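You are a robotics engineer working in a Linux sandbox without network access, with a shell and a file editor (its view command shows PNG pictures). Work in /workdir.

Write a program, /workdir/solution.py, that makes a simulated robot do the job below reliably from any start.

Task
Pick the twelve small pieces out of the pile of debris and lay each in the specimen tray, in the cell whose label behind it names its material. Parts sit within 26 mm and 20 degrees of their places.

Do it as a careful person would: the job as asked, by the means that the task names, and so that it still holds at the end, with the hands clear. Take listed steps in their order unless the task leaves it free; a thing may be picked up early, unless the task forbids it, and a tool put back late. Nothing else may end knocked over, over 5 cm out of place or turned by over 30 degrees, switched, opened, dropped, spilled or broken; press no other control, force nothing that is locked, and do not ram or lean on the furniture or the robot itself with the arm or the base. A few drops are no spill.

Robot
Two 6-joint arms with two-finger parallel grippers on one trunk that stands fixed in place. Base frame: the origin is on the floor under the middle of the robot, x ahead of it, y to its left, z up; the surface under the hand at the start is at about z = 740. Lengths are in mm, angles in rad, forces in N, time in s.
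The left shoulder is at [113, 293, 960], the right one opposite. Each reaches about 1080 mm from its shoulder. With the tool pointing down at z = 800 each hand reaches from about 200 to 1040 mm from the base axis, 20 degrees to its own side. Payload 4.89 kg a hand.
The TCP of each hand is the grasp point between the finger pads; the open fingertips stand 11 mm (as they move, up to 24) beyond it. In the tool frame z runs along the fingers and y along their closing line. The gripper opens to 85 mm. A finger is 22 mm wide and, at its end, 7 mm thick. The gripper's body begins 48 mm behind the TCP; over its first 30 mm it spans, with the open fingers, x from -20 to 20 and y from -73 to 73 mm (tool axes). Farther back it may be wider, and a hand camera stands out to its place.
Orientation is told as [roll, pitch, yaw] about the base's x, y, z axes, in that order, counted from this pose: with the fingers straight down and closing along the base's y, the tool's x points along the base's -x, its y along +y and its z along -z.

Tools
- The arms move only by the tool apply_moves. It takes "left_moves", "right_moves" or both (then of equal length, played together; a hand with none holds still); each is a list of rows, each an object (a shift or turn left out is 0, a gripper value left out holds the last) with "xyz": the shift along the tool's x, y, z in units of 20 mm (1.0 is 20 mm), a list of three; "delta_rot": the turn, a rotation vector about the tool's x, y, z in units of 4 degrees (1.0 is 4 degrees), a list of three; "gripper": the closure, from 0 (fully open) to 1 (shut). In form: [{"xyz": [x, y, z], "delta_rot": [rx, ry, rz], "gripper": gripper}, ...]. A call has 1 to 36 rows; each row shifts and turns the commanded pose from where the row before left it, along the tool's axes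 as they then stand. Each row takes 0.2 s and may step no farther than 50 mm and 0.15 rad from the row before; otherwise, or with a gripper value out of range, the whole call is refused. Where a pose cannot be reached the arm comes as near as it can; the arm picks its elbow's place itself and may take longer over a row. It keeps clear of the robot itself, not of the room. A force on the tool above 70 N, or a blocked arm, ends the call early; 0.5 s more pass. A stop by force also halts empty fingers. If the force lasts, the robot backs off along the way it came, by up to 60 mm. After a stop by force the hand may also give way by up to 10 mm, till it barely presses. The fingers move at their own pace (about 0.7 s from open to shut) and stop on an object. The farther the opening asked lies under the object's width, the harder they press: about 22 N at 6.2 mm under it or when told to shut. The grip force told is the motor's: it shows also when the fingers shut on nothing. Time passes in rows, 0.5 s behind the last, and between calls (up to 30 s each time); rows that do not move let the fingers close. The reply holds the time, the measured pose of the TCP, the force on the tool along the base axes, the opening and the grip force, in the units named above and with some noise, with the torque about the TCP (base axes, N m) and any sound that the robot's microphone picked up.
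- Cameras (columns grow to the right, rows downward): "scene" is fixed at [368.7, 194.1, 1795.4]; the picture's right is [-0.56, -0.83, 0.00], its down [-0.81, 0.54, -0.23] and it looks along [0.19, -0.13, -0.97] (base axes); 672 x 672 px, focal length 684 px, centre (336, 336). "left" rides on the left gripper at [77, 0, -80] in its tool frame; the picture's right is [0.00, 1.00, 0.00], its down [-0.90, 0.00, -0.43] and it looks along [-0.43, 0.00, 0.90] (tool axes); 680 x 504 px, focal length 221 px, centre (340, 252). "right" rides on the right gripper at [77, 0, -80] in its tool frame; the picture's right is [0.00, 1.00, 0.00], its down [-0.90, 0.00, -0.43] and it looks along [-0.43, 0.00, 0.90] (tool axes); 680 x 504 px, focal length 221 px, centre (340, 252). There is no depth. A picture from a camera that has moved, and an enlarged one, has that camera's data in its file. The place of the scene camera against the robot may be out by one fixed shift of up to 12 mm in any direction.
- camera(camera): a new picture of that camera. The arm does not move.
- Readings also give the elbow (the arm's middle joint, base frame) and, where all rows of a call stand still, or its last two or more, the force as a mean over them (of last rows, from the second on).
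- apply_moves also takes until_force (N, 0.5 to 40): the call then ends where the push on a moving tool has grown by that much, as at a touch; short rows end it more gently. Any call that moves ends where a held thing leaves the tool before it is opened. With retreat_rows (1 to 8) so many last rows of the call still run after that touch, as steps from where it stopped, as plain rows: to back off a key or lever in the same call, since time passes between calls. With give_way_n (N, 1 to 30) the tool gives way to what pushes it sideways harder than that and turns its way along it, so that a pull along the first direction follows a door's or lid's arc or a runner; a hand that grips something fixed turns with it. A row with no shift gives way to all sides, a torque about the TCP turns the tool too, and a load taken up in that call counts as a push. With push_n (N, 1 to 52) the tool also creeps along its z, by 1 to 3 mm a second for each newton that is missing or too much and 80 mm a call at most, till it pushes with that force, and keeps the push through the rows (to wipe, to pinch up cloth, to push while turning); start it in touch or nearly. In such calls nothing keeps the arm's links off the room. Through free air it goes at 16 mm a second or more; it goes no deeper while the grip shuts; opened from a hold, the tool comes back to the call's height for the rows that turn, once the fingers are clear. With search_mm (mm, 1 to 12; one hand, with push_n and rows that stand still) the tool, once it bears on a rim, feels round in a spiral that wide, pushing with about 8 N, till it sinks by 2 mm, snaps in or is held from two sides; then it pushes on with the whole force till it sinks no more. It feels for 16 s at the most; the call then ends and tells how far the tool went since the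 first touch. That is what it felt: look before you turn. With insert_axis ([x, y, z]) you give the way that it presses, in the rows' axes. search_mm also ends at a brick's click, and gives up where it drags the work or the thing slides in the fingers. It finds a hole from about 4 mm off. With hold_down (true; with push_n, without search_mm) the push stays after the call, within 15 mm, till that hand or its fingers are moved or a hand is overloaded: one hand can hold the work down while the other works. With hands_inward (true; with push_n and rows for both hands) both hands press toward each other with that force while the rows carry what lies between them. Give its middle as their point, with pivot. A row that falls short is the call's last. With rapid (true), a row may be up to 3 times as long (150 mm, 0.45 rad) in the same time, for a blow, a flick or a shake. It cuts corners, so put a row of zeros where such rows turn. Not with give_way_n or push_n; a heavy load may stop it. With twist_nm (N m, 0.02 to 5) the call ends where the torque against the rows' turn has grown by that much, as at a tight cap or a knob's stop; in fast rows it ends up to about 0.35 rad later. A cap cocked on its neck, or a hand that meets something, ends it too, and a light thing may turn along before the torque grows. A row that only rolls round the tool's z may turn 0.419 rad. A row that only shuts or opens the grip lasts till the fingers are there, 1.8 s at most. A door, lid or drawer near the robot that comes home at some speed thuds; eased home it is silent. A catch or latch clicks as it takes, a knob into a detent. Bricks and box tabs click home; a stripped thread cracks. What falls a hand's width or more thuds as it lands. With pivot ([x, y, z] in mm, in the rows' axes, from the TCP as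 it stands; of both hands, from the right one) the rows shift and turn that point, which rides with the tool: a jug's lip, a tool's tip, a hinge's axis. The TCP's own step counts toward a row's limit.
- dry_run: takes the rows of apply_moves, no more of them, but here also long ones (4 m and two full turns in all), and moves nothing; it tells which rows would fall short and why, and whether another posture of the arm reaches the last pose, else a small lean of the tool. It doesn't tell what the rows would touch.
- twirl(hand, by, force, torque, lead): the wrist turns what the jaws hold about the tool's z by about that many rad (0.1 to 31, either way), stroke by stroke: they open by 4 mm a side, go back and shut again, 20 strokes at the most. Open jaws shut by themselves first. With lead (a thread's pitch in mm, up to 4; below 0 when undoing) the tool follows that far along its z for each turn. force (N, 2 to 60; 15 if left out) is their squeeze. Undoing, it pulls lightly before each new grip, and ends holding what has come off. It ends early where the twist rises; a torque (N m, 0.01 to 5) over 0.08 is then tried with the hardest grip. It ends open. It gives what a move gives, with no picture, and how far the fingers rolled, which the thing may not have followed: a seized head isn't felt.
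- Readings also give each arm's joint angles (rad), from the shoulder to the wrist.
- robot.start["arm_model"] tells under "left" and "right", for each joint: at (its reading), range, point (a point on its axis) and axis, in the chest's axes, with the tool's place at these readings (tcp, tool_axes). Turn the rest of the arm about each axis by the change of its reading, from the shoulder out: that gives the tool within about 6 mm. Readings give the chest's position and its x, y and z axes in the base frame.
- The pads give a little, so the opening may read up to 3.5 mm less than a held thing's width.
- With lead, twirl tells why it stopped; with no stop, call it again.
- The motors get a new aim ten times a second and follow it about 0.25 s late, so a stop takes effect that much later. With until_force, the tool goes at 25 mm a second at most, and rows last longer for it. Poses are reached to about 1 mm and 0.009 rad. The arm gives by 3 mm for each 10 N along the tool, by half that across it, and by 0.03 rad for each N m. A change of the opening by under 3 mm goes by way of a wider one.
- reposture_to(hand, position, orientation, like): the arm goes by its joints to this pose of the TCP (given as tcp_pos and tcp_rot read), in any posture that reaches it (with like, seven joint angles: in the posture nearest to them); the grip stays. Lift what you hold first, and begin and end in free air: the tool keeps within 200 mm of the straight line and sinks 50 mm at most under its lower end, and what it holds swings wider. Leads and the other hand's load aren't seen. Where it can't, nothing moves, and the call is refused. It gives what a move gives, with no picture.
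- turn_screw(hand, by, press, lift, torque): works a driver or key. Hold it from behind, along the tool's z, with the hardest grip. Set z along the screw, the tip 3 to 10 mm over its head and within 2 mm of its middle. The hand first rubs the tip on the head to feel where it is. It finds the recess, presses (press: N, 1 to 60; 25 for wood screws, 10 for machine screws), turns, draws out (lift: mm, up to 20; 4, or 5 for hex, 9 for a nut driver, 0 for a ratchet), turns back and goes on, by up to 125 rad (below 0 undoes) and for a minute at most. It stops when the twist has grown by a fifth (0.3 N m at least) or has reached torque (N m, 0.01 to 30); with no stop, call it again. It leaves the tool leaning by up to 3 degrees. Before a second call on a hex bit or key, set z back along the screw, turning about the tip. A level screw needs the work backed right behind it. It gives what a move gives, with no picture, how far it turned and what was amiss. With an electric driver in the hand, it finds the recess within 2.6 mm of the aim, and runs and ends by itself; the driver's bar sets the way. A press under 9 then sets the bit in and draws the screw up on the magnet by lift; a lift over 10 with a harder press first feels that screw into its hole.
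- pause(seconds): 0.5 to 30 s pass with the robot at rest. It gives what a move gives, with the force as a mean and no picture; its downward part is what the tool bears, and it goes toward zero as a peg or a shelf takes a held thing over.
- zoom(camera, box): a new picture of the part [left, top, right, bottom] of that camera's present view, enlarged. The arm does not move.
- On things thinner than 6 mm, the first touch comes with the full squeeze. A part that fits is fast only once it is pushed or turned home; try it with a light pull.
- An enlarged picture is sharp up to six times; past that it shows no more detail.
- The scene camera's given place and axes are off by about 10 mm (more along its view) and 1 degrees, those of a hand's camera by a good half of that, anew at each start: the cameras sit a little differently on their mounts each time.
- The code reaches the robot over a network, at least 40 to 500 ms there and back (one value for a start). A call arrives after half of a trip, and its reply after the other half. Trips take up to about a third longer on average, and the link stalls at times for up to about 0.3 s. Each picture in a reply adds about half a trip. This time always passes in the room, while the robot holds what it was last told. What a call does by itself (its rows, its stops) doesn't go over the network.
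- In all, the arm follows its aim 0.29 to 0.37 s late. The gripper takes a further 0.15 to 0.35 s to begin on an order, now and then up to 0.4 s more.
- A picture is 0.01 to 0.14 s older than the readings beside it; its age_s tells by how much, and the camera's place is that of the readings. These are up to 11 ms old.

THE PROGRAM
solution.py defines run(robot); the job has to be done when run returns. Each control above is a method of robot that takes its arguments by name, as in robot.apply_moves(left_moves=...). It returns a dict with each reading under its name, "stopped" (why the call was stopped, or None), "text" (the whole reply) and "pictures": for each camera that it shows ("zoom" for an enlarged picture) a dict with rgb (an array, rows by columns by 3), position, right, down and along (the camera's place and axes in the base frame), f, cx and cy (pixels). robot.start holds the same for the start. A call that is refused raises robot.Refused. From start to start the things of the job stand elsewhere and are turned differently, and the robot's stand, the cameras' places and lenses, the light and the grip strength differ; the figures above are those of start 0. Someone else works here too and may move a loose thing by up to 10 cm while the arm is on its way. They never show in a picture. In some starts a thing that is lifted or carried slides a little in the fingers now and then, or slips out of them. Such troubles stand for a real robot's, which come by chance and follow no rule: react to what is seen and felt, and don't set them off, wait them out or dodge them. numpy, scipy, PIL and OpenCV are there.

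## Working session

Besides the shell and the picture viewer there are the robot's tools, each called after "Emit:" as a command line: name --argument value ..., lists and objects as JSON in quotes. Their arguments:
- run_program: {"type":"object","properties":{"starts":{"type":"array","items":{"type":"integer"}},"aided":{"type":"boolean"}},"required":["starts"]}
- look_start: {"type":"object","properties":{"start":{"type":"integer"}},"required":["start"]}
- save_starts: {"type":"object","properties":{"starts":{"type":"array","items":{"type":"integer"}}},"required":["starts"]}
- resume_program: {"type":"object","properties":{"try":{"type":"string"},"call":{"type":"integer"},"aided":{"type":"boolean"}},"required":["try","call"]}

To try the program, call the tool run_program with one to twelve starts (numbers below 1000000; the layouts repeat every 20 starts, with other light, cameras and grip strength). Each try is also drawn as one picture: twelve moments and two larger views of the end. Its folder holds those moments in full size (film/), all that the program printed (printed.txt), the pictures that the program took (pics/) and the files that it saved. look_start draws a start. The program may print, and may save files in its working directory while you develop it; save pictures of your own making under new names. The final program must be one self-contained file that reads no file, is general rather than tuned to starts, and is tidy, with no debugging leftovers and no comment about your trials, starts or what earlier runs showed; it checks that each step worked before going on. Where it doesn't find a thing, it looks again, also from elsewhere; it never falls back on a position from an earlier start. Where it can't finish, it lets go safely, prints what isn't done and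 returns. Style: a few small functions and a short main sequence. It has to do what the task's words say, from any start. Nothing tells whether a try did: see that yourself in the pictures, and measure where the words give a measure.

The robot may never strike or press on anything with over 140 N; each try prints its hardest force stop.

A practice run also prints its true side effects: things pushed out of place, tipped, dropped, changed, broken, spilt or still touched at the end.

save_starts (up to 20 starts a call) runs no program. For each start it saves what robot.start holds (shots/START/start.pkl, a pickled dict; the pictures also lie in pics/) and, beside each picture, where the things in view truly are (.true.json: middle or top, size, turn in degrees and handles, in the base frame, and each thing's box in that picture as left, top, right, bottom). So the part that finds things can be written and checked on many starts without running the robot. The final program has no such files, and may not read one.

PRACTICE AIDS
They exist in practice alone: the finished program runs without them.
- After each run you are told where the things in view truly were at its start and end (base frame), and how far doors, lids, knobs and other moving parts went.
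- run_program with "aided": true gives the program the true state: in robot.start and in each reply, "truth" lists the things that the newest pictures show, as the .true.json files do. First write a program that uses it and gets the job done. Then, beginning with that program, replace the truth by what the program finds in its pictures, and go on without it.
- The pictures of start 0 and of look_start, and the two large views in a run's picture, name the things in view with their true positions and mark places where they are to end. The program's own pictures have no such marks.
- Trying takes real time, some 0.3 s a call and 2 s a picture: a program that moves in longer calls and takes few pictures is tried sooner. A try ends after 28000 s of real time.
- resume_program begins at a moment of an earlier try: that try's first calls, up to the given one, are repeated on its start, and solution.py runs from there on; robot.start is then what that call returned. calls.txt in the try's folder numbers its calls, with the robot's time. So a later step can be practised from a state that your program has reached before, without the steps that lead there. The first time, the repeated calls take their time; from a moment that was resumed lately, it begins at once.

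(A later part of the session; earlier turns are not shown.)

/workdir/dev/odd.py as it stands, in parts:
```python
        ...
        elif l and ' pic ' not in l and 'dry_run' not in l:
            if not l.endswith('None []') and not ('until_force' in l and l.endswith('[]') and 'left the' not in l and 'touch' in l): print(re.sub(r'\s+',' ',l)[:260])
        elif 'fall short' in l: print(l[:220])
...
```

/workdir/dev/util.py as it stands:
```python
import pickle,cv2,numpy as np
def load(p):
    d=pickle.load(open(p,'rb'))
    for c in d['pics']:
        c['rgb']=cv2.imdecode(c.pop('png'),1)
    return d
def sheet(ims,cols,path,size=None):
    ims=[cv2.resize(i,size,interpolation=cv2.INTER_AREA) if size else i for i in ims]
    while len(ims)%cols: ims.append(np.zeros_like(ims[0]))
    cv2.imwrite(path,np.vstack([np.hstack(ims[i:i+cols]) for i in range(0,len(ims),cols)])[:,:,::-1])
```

Emit:
run_program --starts '[2,4,9,17]' --aided true

```text
start 2: the program ran to its end; ended at 1263 s after 558 calls; force stops 0; side effects: none; picture: runs/013_start2/film.png
truly, at the start (base frame, mm): brick lump middle [464.0, -372.0, 764.0], turned 89.0 degrees; concrete lump middle [516.0, 331.0, 762.0], turned 22.0 degrees; asphalt lump middle [306.0, -401.0, 753.0], turned -65.0 degrees; tile shard middle [515.0, 90.0, 749.0], turned -69.0 degrees; plaster chunk middle [499.0, -72.0, 752.0], turned -113.0 degrees; insulation chunk middle [308.0, 402.0, 756.0], turned -102.0 degrees; pine stub middle [404.0, 348.0, 754.0], turned -172.0 degrees; chipboard corner middle [297.0, -302.0, 749.0], turned 22.0 degrees; waste pipe ring middle [470.0, 1.0, 752.0], turned -90.0 degrees; copper elbow middle [516.0, -248.0, 751.0], turned 69.0 degrees; brass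 fitting middle [352.0, -480.0, 754.0], turned -123.0 degrees; rusty nut middle [292.0, 291.0, 749.0], turned 13.0 degrees; long pine slat middle [672.0, -200.0, 756.0], turned -74.0 degrees; old slat middle [603.0, -428.0, 776.0], turned -113.0 degrees; old slat middle [705.0, 247.0, 788.0], turned -144.0 degrees; long pine slat middle [674.0, 245.0, 773.0], turned -42.0 degrees
truly, at the end (base frame, mm): brick lump middle [381.0, 117.0, 763.0], turned 0.0 degrees; concrete lump middle [382.0, 50.0, 763.0], turned -1.0 degrees; asphalt lump middle [386.0, -17.0, 761.0], turned -1.0 degrees; tile shard middle [383.0, -84.0, 757.0], turned 0.0 degrees; plaster chunk middle [385.0, -150.0, 760.0], turned 1.0 degrees; insulation chunk middle [383.0, -218.0, 764.0], turned 2.0 degrees; pine stub middle [298.0, 118.0, 760.0], turned 0.0 degrees; chipboard corner middle [300.0, 51.0, 757.0], turned 0.0 degrees; waste pipe ring middle [302.0, -16.0, 760.0], turned -47.0 degrees; copper elbow middle [306.0, -85.0, 759.0], turned -5.0 degrees; brass fitting middle [299.0, -151.0, 762.0], turned -120.0 degrees; rusty nut middle [302.0, -219.0, 757.0], turned 60.0 degrees; plastic moulding middle [492.0, 468.0, 779.0], turned -123.0 degrees; old slat middle [498.0, 477.0, 770.0], turned -113.0 degrees; plywood slab middle [459.0, 482.0, 758.0], turned -1.0 degrees; faced slab middle [429.0, -568.0, 746.0], turned -151.0 degrees
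All twelve pieces lie in their cells.

start 4: the program ran to its end; ended at 1052 s after 482 calls; force stops 0; side effects: none; picture: runs/013_start4/film.png
truly, at the start (base frame, mm): brick lump middle [483.0, -259.0, 762.0], turned 156.0 degrees; concrete lump middle [405.0, 272.0, 763.0], turned -69.0 degrees; asphalt lump middle [294.0, -427.0, 753.0], turned 136.0 degrees; tile shard middle [514.0, 146.0, 749.0], turned 149.0 degrees; plaster chunk middle [490.0, -17.0, 752.0], turned 68.0 degrees; insulation chunk middle [269.0, 425.0, 756.0], turned -26.0 degrees; pine stub middle [531.0, 241.0, 752.0], turned 48.0 degrees; chipboard corner middle [290.0, -298.0, 749.0], turned -74.0 degrees; waste pipe ring middle [532.0, 64.0, 752.0], turned -87.0 degrees; copper elbow middle [477.0, -87.0, 751.0], turned 2.0 degrees; brass fitting middle [353.0, -312.0, 754.0], turned 29.0 degrees; rusty nut middle [278.0, 255.0, 749.0], turned 176.0 degrees; hardboard slab middle [641.0, 160.0, 761.0], turned -119.0 degrees; long pine slat middle [673.0, 182.0, 770.0], turned -152.0 degrees; long pine slat middle [616.0, 120.0, 749.0], turned -87.0 degrees; plastic moulding middle [667.0, 108.0, 755.0], turned -83.0 degrees
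truly, at the end (base frame, mm): brick lump middle [382.0, 161.0, 763.0], turned 0.0 degrees; concrete lump middle [383.0, 94.0, 763.0], turned 0.0 degrees; asphalt lump middle [379.0, 27.0, 761.0], turned 0.0 degrees; tile shard middle [381.0, -38.0, 757.0], turned 0.0 degrees; plaster chunk middle [382.0, -105.0, 760.0], turned 2.0 degrees; insulation chunk middle [376.0, -161.0, 764.0], turned 5.0 degrees; pine stub middle [299.0, 162.0, 760.0], turned 0.0 degrees; chipboard corner middle [300.0, 94.0, 757.0], turned 0.0 degrees; waste pipe ring middle [299.0, 28.0, 760.0], turned -103.0 degrees; copper elbow middle [303.0, -41.0, 759.0], turned -5.0 degrees; brass fitting middle [300.0, -107.0, 762.0], turned 0.0 degrees; rusty nut middle [301.0, -175.0, 757.0], turned -120.0 degrees; plastic moulding middle [489.0, 527.0, 779.0], turned -115.0 degrees; old slat middle [496.0, 529.0, 770.0], turned -109.0 degrees; plywood slab middle [459.0, 531.0, 758.0], turned -1.0 degrees; faced slab middle [429.0, -518.0, 746.0], turned -151.0 degrees
All twelve pieces lie in their cells.

start 9: the program ran to its end; ended at 1010 s after 455 calls; force stops 0; side effects: none; picture: runs/013_start9/film.png
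truly, at the start (base frame, mm): brick lump middle [514.0, -302.0, 755.0], turned 177.0 degrees; concrete lump middle [407.0, 144.0, 763.0], turned -84.0 degrees; asphalt lump middle [317.0, -486.0, 753.0], turned -76.0 degrees; tile shard middle [265.0, 161.0, 749.0], turned -30.0 degrees; plaster chunk middle [526.0, -149.0, 752.0], turned 44.0 degrees; insulation chunk middle [279.0, 259.0, 756.0], turned -66.0 degrees; pine stub middle [478.0, 291.0, 760.0], turned -28.0 degrees; chipboard corner middle [285.0, -401.0, 749.0], turned 9.0 degrees; waste pipe ring middle [503.0, -67.0, 752.0], turned 138.0 degrees; copper elbow middle [503.0, -230.0, 751.0], turned -43.0 degrees; brass fitting middle [395.0, -349.0, 759.0], turned -37.0 degrees; rusty nut middle [297.0, 410.0, 749.0], turned 156.0 degrees; old slat middle [705.0, 197.0, 788.0], turned -144.0 degrees; old slat middle [714.0, 217.0, 773.0], turned -51.0 degrees; old slat middle [603.0, -478.0, 776.0], turned -113.0 degrees; long pine slat middle [674.0, 195.0, 773.0], turned -42.0 degrees
truly, at the end (base frame, mm): brick lump middle [379.0, 68.0, 763.0], turned 0.0 degrees; concrete lump middle [383.0, 1.0, 763.0], turned 0.0 degrees; asphalt lump middle [387.0, -66.0, 761.0], turned -1.0 degrees; tile shard middle [384.0, -134.0, 757.0], turned 0.0 degrees; plaster chunk middle [384.0, -200.0, 760.0], turned 1.0 degrees; insulation chunk middle [382.0, -267.0, 764.0], turned 2.0 degrees; pine stub middle [303.0, 67.0, 760.0], turned 0.0 degrees; chipboard corner middle [301.0, 1.0, 757.0], turned 0.0 degrees; waste pipe ring middle [301.0, -66.0, 760.0], turned 150.0 degrees; copper elbow middle [302.0, -138.0, 759.0], turned 1.0 degrees; brass fitting middle [304.0, -200.0, 762.0], turned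 0.0 degrees; rusty nut middle [300.0, -267.0, 757.0], turned 180.0 degrees; faced slab middle [429.0, -618.0, 746.0], turned -151.0 degrees; plastic moulding middle [489.0, 427.0, 779.0], turned -115.0 degrees; old slat middle [496.0, 429.0, 770.0], turned -109.0 degrees; plywood slab middle [459.0, 431.0, 758.0], turned -1.0 degrees
All twelve pieces lie in their cells.

start 17: the program ran to its end; ended at 596 s after 276 calls; force stops 0; side effects: spot scrap was pushed out of place; spot scrap was pushed out of place; picture: runs/013_start17/film.png
truly, at the start (base frame, mm): brick lump middle [470.0, -306.0, 764.0], turned 151.0 degrees; concrete lump middle [335.0, 542.0, 755.0], turned -88.0 degrees; asphalt lump middle [276.0, -370.0, 753.0], turned -145.0 degrees; tile shard middle [499.0, 136.0, 749.0], turned 1.0 degrees; plaster chunk middle [536.0, -17.0, 752.0], turned -164.0 degrees; insulation chunk middle [277.0, 315.0, 756.0], turned -5.0 degrees; pine stub middle [500.0, 347.0, 764.0], turned 162.0 degrees; chipboard corner middle [296.0, -211.0, 749.0], turned 165.0 degrees; waste pipe ring middle [512.0, 50.0, 752.0], turned -11.0 degrees; copper elbow middle [478.0, -112.0, 751.0], turned -99.0 degrees; brass fitting middle [576.0, -104.0, 754.0], turned -128.0 degrees; rusty nut middle [268.0, 518.0, 749.0], turned -53.0 degrees; old slat middle [705.0, 347.0, 788.0], turned -144.0 degrees; long pine slat middle [674.0, 345.0, 773.0], turned -42.0 degrees; old slat middle [714.0, 367.0, 773.0], turned -51.0 degrees; plywood slab middle [692.0, 377.0, 758.0], turned -96.0 degrees
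truly, at the end (base frame, mm): brick lump middle [512.0, 837.0, 755.0], turned -65.0 degrees; concrete lump middle [564.0, 461.0, 754.0], turned 27.0 degrees; asphalt lump middle [437.0, 633.0, 785.0], turned 54.0 degrees; tile shard middle [418.0, 569.0, 784.0], turned -35.0 degrees; plaster chunk middle [373.0, 455.0, 799.0], turned -55.0 degrees; insulation chunk middle [290.0, 477.0, 801.0], turned -10.0 degrees; pine stub middle [396.0, 76.0, 752.0], turned 29.0 degrees; chipboard corner middle [296.0, -211.0, 749.0], turned 165.0 degrees; waste pipe ring middle [512.0, 50.0, 752.0], turned -11.0 degrees; copper elbow middle [478.0, -112.0, 751.0], turned -99.0 degrees; brass fitting middle [576.0, -104.0, 754.0], turned -128.0 degrees; rusty nut middle [268.0, 518.0, 749.0], turned -53.0 degrees; specimen tray middle [398.0, 620.0, 774.0], turned -111.0 degrees; plywood slab middle [460.0, 563.0, 758.0], turned 0.0 degrees; plasterboard slab middle [455.0, 567.0, 746.0], turned -13.0 degrees; faced slab middle [429.0, -468.0, 746.0], turned -151.0 degrees
Stopped early: the tray was lost from sight
Not in their cells: FOAM, PINE, CHIPBOARD, PLASTIC, COPPER, BRASS, STEEL
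```

```bash
cd /workdir/dev; sed -i "s/'touch' in l/'as was asked' in l/" odd.py; python odd.py 013 | cut -c1-330
```

```text
===== ../runs/013_start17
47 read_labels [ 8 -7 86  8  0  0 93 82 92  7  0  0] 0s <BRICK>
86 locate CONCRETE at [384. 150. 763.] exp True -> 0.48 [384.6 150.2 763.1] yaw 0 tilt 0 2s <CONCRETE>
90 locate CONCRETE at [385. 150. 763.] exp True -> 0.47 [385.  150.1 762.3] yaw 0 tilt 0 2s <CONCRETE>
99 plan ASPHALT spots 0 cost 4.4 right lean 30/30 w 34.0 gap 12 d 4.0 start [ 283. -364.  770.] end [371.  83. 777.] 0s <ASPHALT>
99 plan ASPHALT spots 2 cost 4.4 right lean 30/30 w 34.0 gap 12 d 4.0 start [ 283. -364.  770.] end [371.  83. 777.] 1s <ASPHALT>
107 read_labels [94 93 90 95 92 -4 22 -3  7  4  7 23] 0s <ASPHALT>
136 read_labels [ -4  81  16  -4 -10  84   0  20  90  92  88  48] 0s <TILE>
165 read_labels [ 0  7 88 11 28 19  0  0 24 92 87 93] 0s <PLASTER>
194 read_labels [  0   0   5 -11   7  37   0   0 -10  90  88  91] 0s <FOAM>
210 locate FOAM at [ 382. -118.  764.] exp True -> 0.02 [ 357.9 -138.7  780.9] yaw -9 tilt 44 2s <FOAM>
228 locate FOAM at [287. 467. 754.] exp False -> 0.21 [284.3 473.9 779.9] yaw -10 tilt 43 1s <FOAM>
232 locate FOAM at [282. 495. 754.] exp False -> 0.20 [284.1 490.1 783.3] yaw -9 tilt 32 1s <FOAM>
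246 sort FOAM already False done False 17s <FOAM>
263 read_labels [  2  25   8   1   0   0  11  21  -7 -11   0   0] 0s <PINE>
265 read_labels [ 0  0  0  0  0  0 19 -9  1 21 -1 12] 0s <PINE>
267 read_labels [  0   0  -6 -24  -8 -14   0   0   0 -12  10  29] 0s <PINE>
269 read_labels [ 16 -10  -1 -14  -3  -2   0   0   0 -14  -4 -17] 0s <PINE>
wall 713.2291083335876 cpu 81.389371799 <PINE>
picks 7 locates 16 surveys 11
===== ../runs/013_start2
46 read_labels [18 -8 89 10  0  0 92 73 91  5  0  0] 0s <BRICK>
103 read_labels [ 10   5 -14   2   5 -24  94  78  89  92  88  -3] 0s <ASPHALT>
131 read_labels [-7 69 18 -1  8 87  0 16 90 92 87 51] 0s <TILE>
160 read_labels [ 0 10 90 -3 24 11  0  0 19 93 87 93] 0s <PLASTER>
180 plan FOAM spots 0 cost inf left lean 1/0 w 36.3 gap 12 d 12.0 start [308. 402. 767.] end [ 383. -218.  774.] 0s <FOAM>
180 plan FOAM spots 4 cost 5.2 left lean 30/30 w 47.5 gap 12 d 9.5 start [314. 401. 766.] end [518.  96. 766.] 1s <FOAM>
206 read_labels [ 0  0  6 94  5 19  0  0 -3 94 88 90] 0s <FOAM>
225 locate PINE at [632. 112. 754.] exp False -> 0.21 [624.9 104.1 760.1] yaw 26 tilt 19 2s <FOAM>
229 locate PINE at [387. 507. 754.] exp False -> 0.41 [385.  499.4 755.2] yaw 88 tilt 87 1s <FOAM>
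233 locate PINE at [385. 499. 755.] exp False -> 0.26 [380.4 494.6 791.5] yaw -10 tilt 84 1s <FOAM>
237 plan PINE spots 0 cost inf left lean 90/0 w 26.8 gap 12 d 8.0 start [402. 363. 754.] end [301. 117. 775.] 0s <PINE>
237 plan PINE spots 6 cost 9.7 left lean 60/30 w 51.4 gap 12 d 3.0 start [402. 363. 762.] end [515. 100. 767.] 1s <PINE>
237 sort PINE already False done False 11s <PINE>
254 read_labels [ 10   9 -14  20 -12   0  15  -6   8  -4   0   0] 0s <CHIPBOARD>
285 read_labels [94 13 35 95  1  0  8  2  1 92 31  0] 0s <PLASTIC>
315 read_labels [93  1  9 -2 18 -4 26 76 11  8 20 94] 0s <COPPER>
345 read_labels [  0  -2   0 -14  89  30   0  -1  91  22  17  63] 0s <BRASS>
367 plan STEEL spots 0 cost inf left lean 0/0 w 30.0 gap 12 d 5.0 start [292. 291. 767.] end [ 301. -218.  775.] 0s <STEEL>
367 plan STEEL spots 9 cost 4.6 left lean 30/30 w 30.0 gap 12 d 0.0 start [303. 288. 769.] end [511. -72. 769.] 1s <STEEL>
hover 0.74 2.7 <STEEL>
393 read_labels [  0   0   0 -12  15  28   0   7  -3  -3  -2  -2] 0s <STEEL>
439 plan PINE spots 0 cost inf left lean 90/0 w 26.8 gap 12 d 8.0 start [402. 364. 753.] end [301. 117. 775.] 0s <PINE>
439 plan PINE spots 12 cost 9.7 left lean 60/30 w 51.4 gap 12 d 3.0 start [402. 363. 762.] end [515. 100. 767.] 2s <PINE>
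445 pick True w 51.9/51.4 err [0.4 2.  7.3] 0s <PINE>
465 read_labels [ 8 -3  1 10  0  0 28 -7 88 10  0  0] 0s <PINE>
532 locate PINE at [298. 118. 759.] exp True -> 0.49 [298.2 117.9 759.5] yaw -0 tilt 1 2s <PINE>
wall 1480.1767644882202 cpu 158.357537959 <PINE>
picks 15 locates 55 surveys 12
===== ../runs/013_start4
47 read_labels [63 86 30  0  0  0 -6  4 -3  1  0  0] 0s <BRICK>
77 read_labels [-7 14 30 94 -2  0 93 79 92 35  0  0] 0s <CONCRETE>
136 read_labels [ -5  84  -7 -15 -10  86   0  16  90  91  86  42] 0s <TILE>
164 read_labels [ 0 17 90 -3 20 23  0  0  7 93 88 91] 0s <PLASTER>
192 read_labels [ 0  0 11 90 14 30  0  0 -1 92 16 24] 0s <FOAM>
223 read_labels [-20   9   8 -21   0   0  -6  -1 -25  -2   0   0] 0s <PINE>
245 plan CHIPBOARD spots 0 cost inf left lean 1/0 w 36.4 gap 12 d 5.5 start [ 289. -298.  766.] end [300.  94. 774.] 0s <CHIPBOARD>
245 plan CHIPBOARD spots 6 cost 5.1 right lean 29/30 w 45.4 gap 12 d 0.5 start [ 300. -295.  767.] end [495.  -8. 767.] 1s <CHIPBOARD>
271 read_labels [  4  63   3  -1   5  16   7   4 -11  93  -3   0] 0s <CHIPBOARD>
301 read_labels [-12  91  11  12  20  14   7  75  25  -7   0  28] 0s <PLASTIC>
331 read_labels [91  8 -4 -5  5  1 32 73  6  8 35 93] 0s <COPPER>
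359 pick True w 30.7/34.6 err [-0.9 -0.4  6. ] 0s <BRASS>
362 read_labels [  0 -12  -4  -2   9   6   0   1  91  21   5  30] 0s <BRASS>
384 plan STEEL spots 0 cost inf left lean 0/0 w 30.0 gap 12 d 5.0 start [277. 255. 767.] end [ 299. -174.  775.] 0s <STEEL>
384 plan STEEL spots 10 cost 4.5 left lean 30/30 w 30.0 gap 12 d 0.0 start [287. 248. 769.] end [524. 151. 768.] 2s <STEEL>
hover 0.72 4.0 <STEEL>
410 read_labels [  0   0   0   0  25  21   0   1  -5   4  -5 -11] 0s <STEEL>
wall 1255.866289615631 cpu 127.577214477 <STEEL>
picks 14 locates 39 surveys 12
===== ../runs/013_start9
46 read_labels [94 91 18  0  0  0 -9 -1 90 -9  0  0] 0s <BRICK>
77 read_labels [15  0 32 97 26  0 94 83 91 17  0  0] 0s <CONCRETE>
162 read_labels [ 0 12 89  1 30 14  0  0 26 93 87 93] 0s <PLASTER>
190 read_labels [  0   0   8  -7   1   0   0   0 -13  92  87  57] 0s <FOAM>
221 read_labels [ 9 -8  8 28  1  0  5 -5 91 11  0  0] 0s <PINE>
251 read_labels [-1 22 -5 24  5  0 30  4 26 95  0  0] 0s <CHIPBOARD>
281 read_labels [94 20 26 95 -3  0  4  0 21 92 24  0] 0s <PLASTIC>
311 read_labels [  1 -11  88  95  93   1   3  -7   3  92  87   1] 0s <COPPER>
339 read_labels [ 0  1  5  5 90 -4  0  1 92 22 23 52] 0s <BRASS>
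361 plan STEEL spots 0 cost inf left lean 0/0 w 30.0 gap 12 d 5.0 start [298. 410. 767.] end [ 301. -267.  775.] 0s <STEEL>
361 plan STEEL spots 9 cost 5.4 left lean 30/30 w 30.0 gap 12 d 0.0 start [309. 411. 769.] end [ 538. -149.  769.] 1s <STEEL>
387 read_labels [  0   0   0   8  91   8   0   3  11 -19  -1 -12] 0s <STEEL>
wall 1191.9275023937225 cpu 119.176535387 <STEEL>
picks 13 locates 37 surveys 12
```

View /workdir/runs/013_start17/film.png

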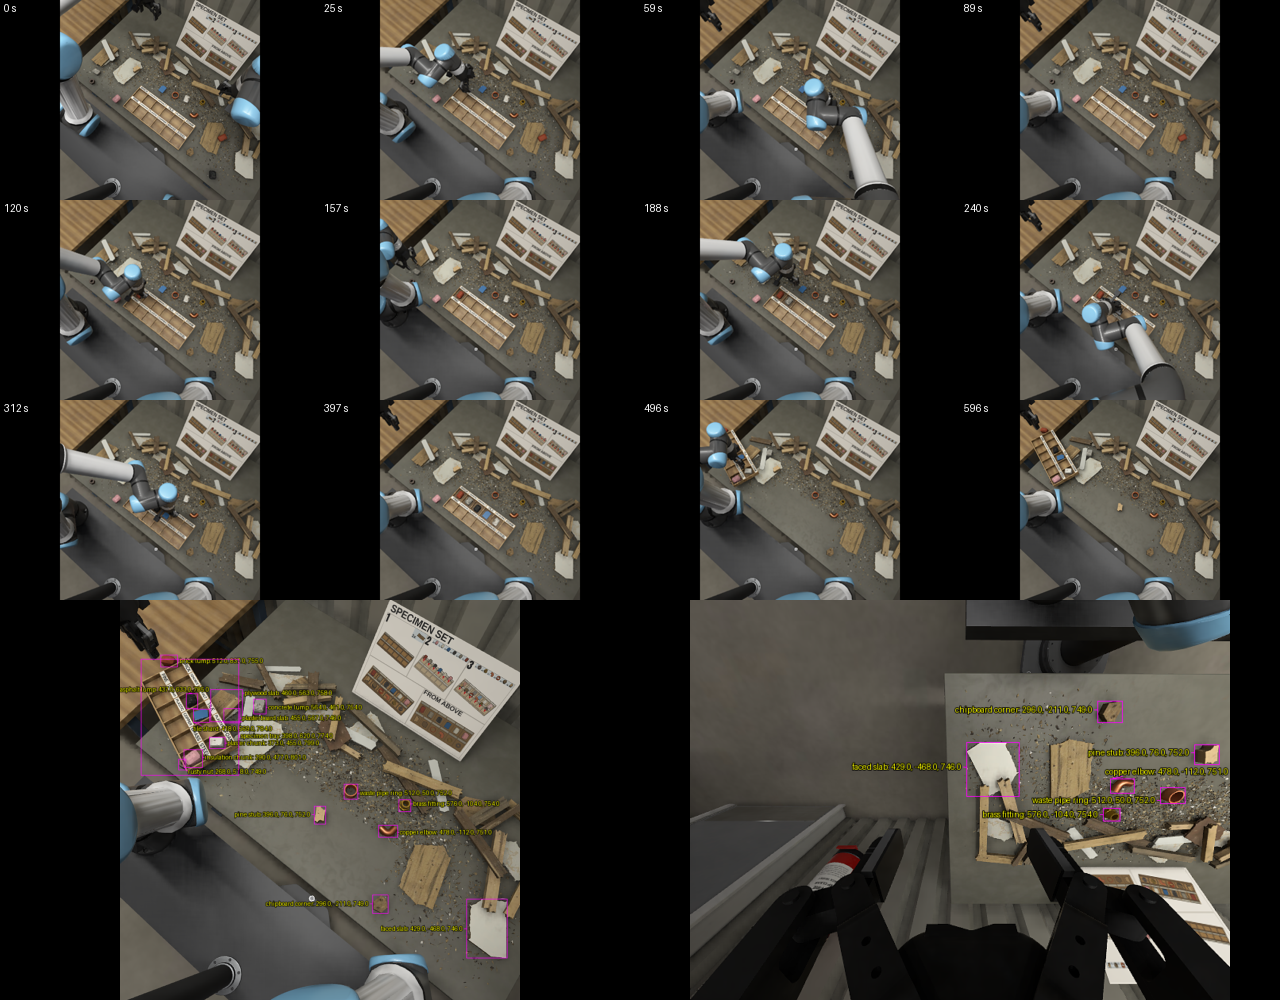

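```bash
cd /workdir/runs/013_start17; awk '$1>=183 && $1<=214 || ($1=="##" && $2>=183 && $2<=214)' log.txt | sed 's/stopped in row.*asked/TOUCH/' | cut -c1-220; python - <<'EOF'
import sys; sys.path.insert(0,'/workdir/dev')
from util import *
d=load('data.pkl')
P=[p for p in d['pics'] if 190<=p['n']<=214]
for p in P:
    print(p['n'],p['cam'],[(t['name'],t['centre'],t['yaw'],t['tilt']) for t in p['truth'] if t['name'] in('specimen tray','insulation chunk','plaster chunk')])
sheet([p['rgb'] for p in P[:6]],3,'/workdir/dev/a.png',(500,380))
EOF
```

```text
183 apply_moves left 11 {} t 403.5 [362.2, 371.8, 840.6] [0.056, 0.115, -0.003] F [0.0, -0.3, -0.5] w 85.3 0.0 None []
184 pic 70 {'camera': 'left', 'box': [126, 49, 380, 238]} ('x',)
185 apply_moves left 7 {} t 405.8 [322.7, 244.5, 844.2] [0.002, -0.003, 0.0] F [0.0, 0.2, -0.8] w 85.3 0.0 None []
186 pic 71 {'camera': 'left', 'box': [320, 99, 557, 275]} ('x',)
## 186 locate FOAM at [277. 315. 754.] exp False -> 0.67 [277.6 314.8 756.1] yaw -5 tilt 0 1s
## 186 plan FOAM spots 0 cost 2.2 left lean 30/30 w 36.3 gap 12 d 9.5 start [284. 314. 768.] end [ 390. -118.  775.] 0s
187 dry_run every row is in reach
## 187 out_of_reach None 0s
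188 apply_moves left 11 {} t 411.1 [285.5, 313.7, 853.7] [-0.005, 0.522, -0.079] F [-0.4, 0.4, -0.2] w 48.5 0.2 None []
189 pic 72 {'camera': 'left', 'box': [276, 237, 411, 337]} ('x',)
## 189 still_there FOAM True 0s
190 apply_moves left 20 {'until_force': 5} t 416.0 [283.3, 314.3, 768.2] [-0.005, 0.522, -0.087] F [0.2, -0.3, -0.7] w 48.5 0.0 None []
191 apply_moves left 1 {} t 417.8 [283.2, 314.2, 768.3] [-0.007, 0.524, -0.089] F [0.0, -0.3, 0.0] w 36.0 34.7 None []
## 191 pick True w 36.0/36.3 err [-1.  -0.1  0.7] 0s
192 apply_moves left 8 {} t 420.1 [282.9, 314.0, 853.0] [-0.007, 0.524, -0.089] F [0.7, -0.4, -0.3] w 36.0 34.6 None []
193 apply_moves left 19 {} t 424.6 [388.5, -116.8, 854.7] [-0.002, 0.523, -0.007] F [0.8, 0.2, 0.1] w 36.0 35.2 None []
## 193 bring True w 36.0 0s
194 pic 73 {'camera': 'left', 'box': [124, 129, 560, 452]} ('x',)
## 194 fit_tray [350.3  49.3 763.7] yaw 0.08 0s
## 194 read_labels [  0   0   5 -11   7  37   0   0 -10  90  88  91] 0s
195 apply_moves left 11 {} t 427.9 [400.2, 49.5, 962.6] [-0.003, 0.004, 0.002] F [0.7, 0.0, 0.3] w 36.0 34.3 None []
196 pic 74 {'camera': 'left', 'box': [89, 0, 596, 375]} ('x',)
## 196 fit_tray [349.1  49.7 763.7] yaw -0.10 0s
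## 196 read_labels [88 42 74 87 72 86 91 57 90 87 84 90] 0s
197 apply_moves left 11 {} t 431.9 [388.3, -118.7, 853.7] [0.002, 0.518, 0.002] F [-0.1, -0.5, -0.7] w 36.0 34.9 None []
## 197 bring True w 36.0 0s
198 apply_moves left 17 {'until_force': 5} t 436.0 [387.4, -117.7, 779.4] [-0.004, 0.527, 0.0] F [0.8, 0.6, 0.5] w 36.0 34.7 None []
199 apply_moves left 8 {'until_force': 3} t 437.6 [387.7, -117.5, 775.7] [-0.004, 0.525, -0.002] F [0.6, -0.9, 0.4] w 36.0 35.0 TOUCH; the commanded pose now lies on the row's line, as far along as the tool got []
## 199 lower w 36.0 err [-0.3  0.4 -0.2] 0s
200 apply_moves left 1 {} t 438.9 [387.5, -117.9, 775.7] [0.0, 0.518, 0.0] F [-0.8, -1.5, 0.5] w 37.2 0.1 None []
201 apply_moves left 6 {} t 440.8 [386.9, -117.3, 782.9] [-0.019, 0.522, -0.012] F [0.2, 0.9, -5.6] w 37.2 0.0 None []
202 apply_moves left 1 {} t 447.4 [386.4, -117.5, 780.9] [-0.012, 0.522, -0.009] F [0.4, 0.0, -4.2] w 39.8 0.0 None []
203 apply_moves left 9 {} t 450.0 [387.5, -118.2, 855.1] [-0.056, 0.513, -0.031] F [-0.7, 1.0, -8.7] w 40.0 0.1 None []
## 203 release 38.8 0s
204 apply_moves left 23 {} t 455.3 [384.0, 545.5, 1163.2] [0.002, 0.007, 0.0] F [-0.3, -0.2, -8.7] w 40.0 0.0 None []
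205 apply_moves left 6 {} t 457.2 [534.2, 544.9, 1165.3] [0.002, 0.007, 0.0] F [-0.1, 0.2, -7.4] w 40.0 0.1 None []
206 apply_moves left 7 {} t 459.3 [379.0, 561.5, 1129.6] [-0.001, 0.002, 0.002] F [-0.4, 0.4, -8.6] w 40.0 0.0 None []
207 apply_moves right 19 {} t 463.8 [458.0, -56.5, 855.2] [-0.002, -0.004, -0.002] F [-0.1, 0.1, -0.5] w 85.2 0.1 None []
208 pic 75 {'camera': 'right', 'box': [135, 53, 381, 235]} ('x',)
209 apply_moves right 7 {} t 466.1 [428.5, -189.4, 852.5] [0.005, 0.002, -0.002] F [0.9, 0.2, 0.3] w 85.2 0.1 None []
210 pic 76 {'camera': 'right', 'box': [322, 102, 551, 272]} ('x',)
## 210 locate FOAM at [ 382. -118.  764.] exp True -> 0.02 [ 357.9 -138.7  780.9] yaw -9 tilt 44 2s
211 apply_moves right 15 {} t 471.7 [382.9, -559.6, 1130.9] [0.002, 0.0, 0.007] F [-0.2, 0.2, -0.3] w 85.2 0.1 None []
212 pic 77 {'camera': 'scene', 'box': [307, 307, 672, 672]} ('x',)
213 pic 78 {'camera': 'scene', 'box': [254, 251, 595, 592]} ('x',)
214 pic 79 {'camera': 'scene', 'box': [119, 153, 440, 474]} ('x',)
194 left [('plaster chunk', [383.0, -51.0, 760.0], 1.0, 0), ('insulation chunk', [383.0, -117.0, 844.0], -1.0, 2), ('specimen tray', [349.0, 50.0, 752.0], -90.0, 0)]
196 left [('plaster chunk', [383.0, -51.0, 760.0], 1.0, 0), ('insulation chunk', [401.0, 49.0, 950.0], 0.0, 30), ('specimen tray', [349.0, 50.0, 752.0], -90.0, 0)]
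208 right [('plaster chunk', [376.0, 630.0, 1105.0], 0.0, 30), ('insulation chunk', [380.0, 562.0, 1118.0], 0.0, 30), ('specimen tray', [360.0, 728.0, 1083.0], -91.0, 30)]
210 right [('plaster chunk', [377.0, 630.0, 1105.0], 0.0, 31), ('insulation chunk', [380.0, 562.0, 1118.0], 0.0, 30), ('specimen tray', [360.0, 728.0, 1083.0], -91.0, 31)]
212 scene [('plaster chunk', [377.0, 629.0, 1105.0], 0.0, 31), ('insulation chunk', [380.0, 562.0, 1118.0], 0.0, 30), ('specimen tray', [360.0, 728.0, 1082.0], -91.0, 31)]
213 scene [('plaster chunk', [377.0, 629.0, 1105.0], 0.0, 31), ('insulation chunk', [380.0, 562.0, 1118.0], 0.0, 30), ('specimen tray', [360.0, 728.0, 1082.0], -91.0, 31)]
214 scene [('plaster chunk', [377.0, 629.0, 1105.0], 0.0, 31), ('insulation chunk', [380.0, 562.0, 1118.0], 0.0, 30), ('specimen tray', [360.0, 728.0, 1082.0], -91.0, 31)]
```

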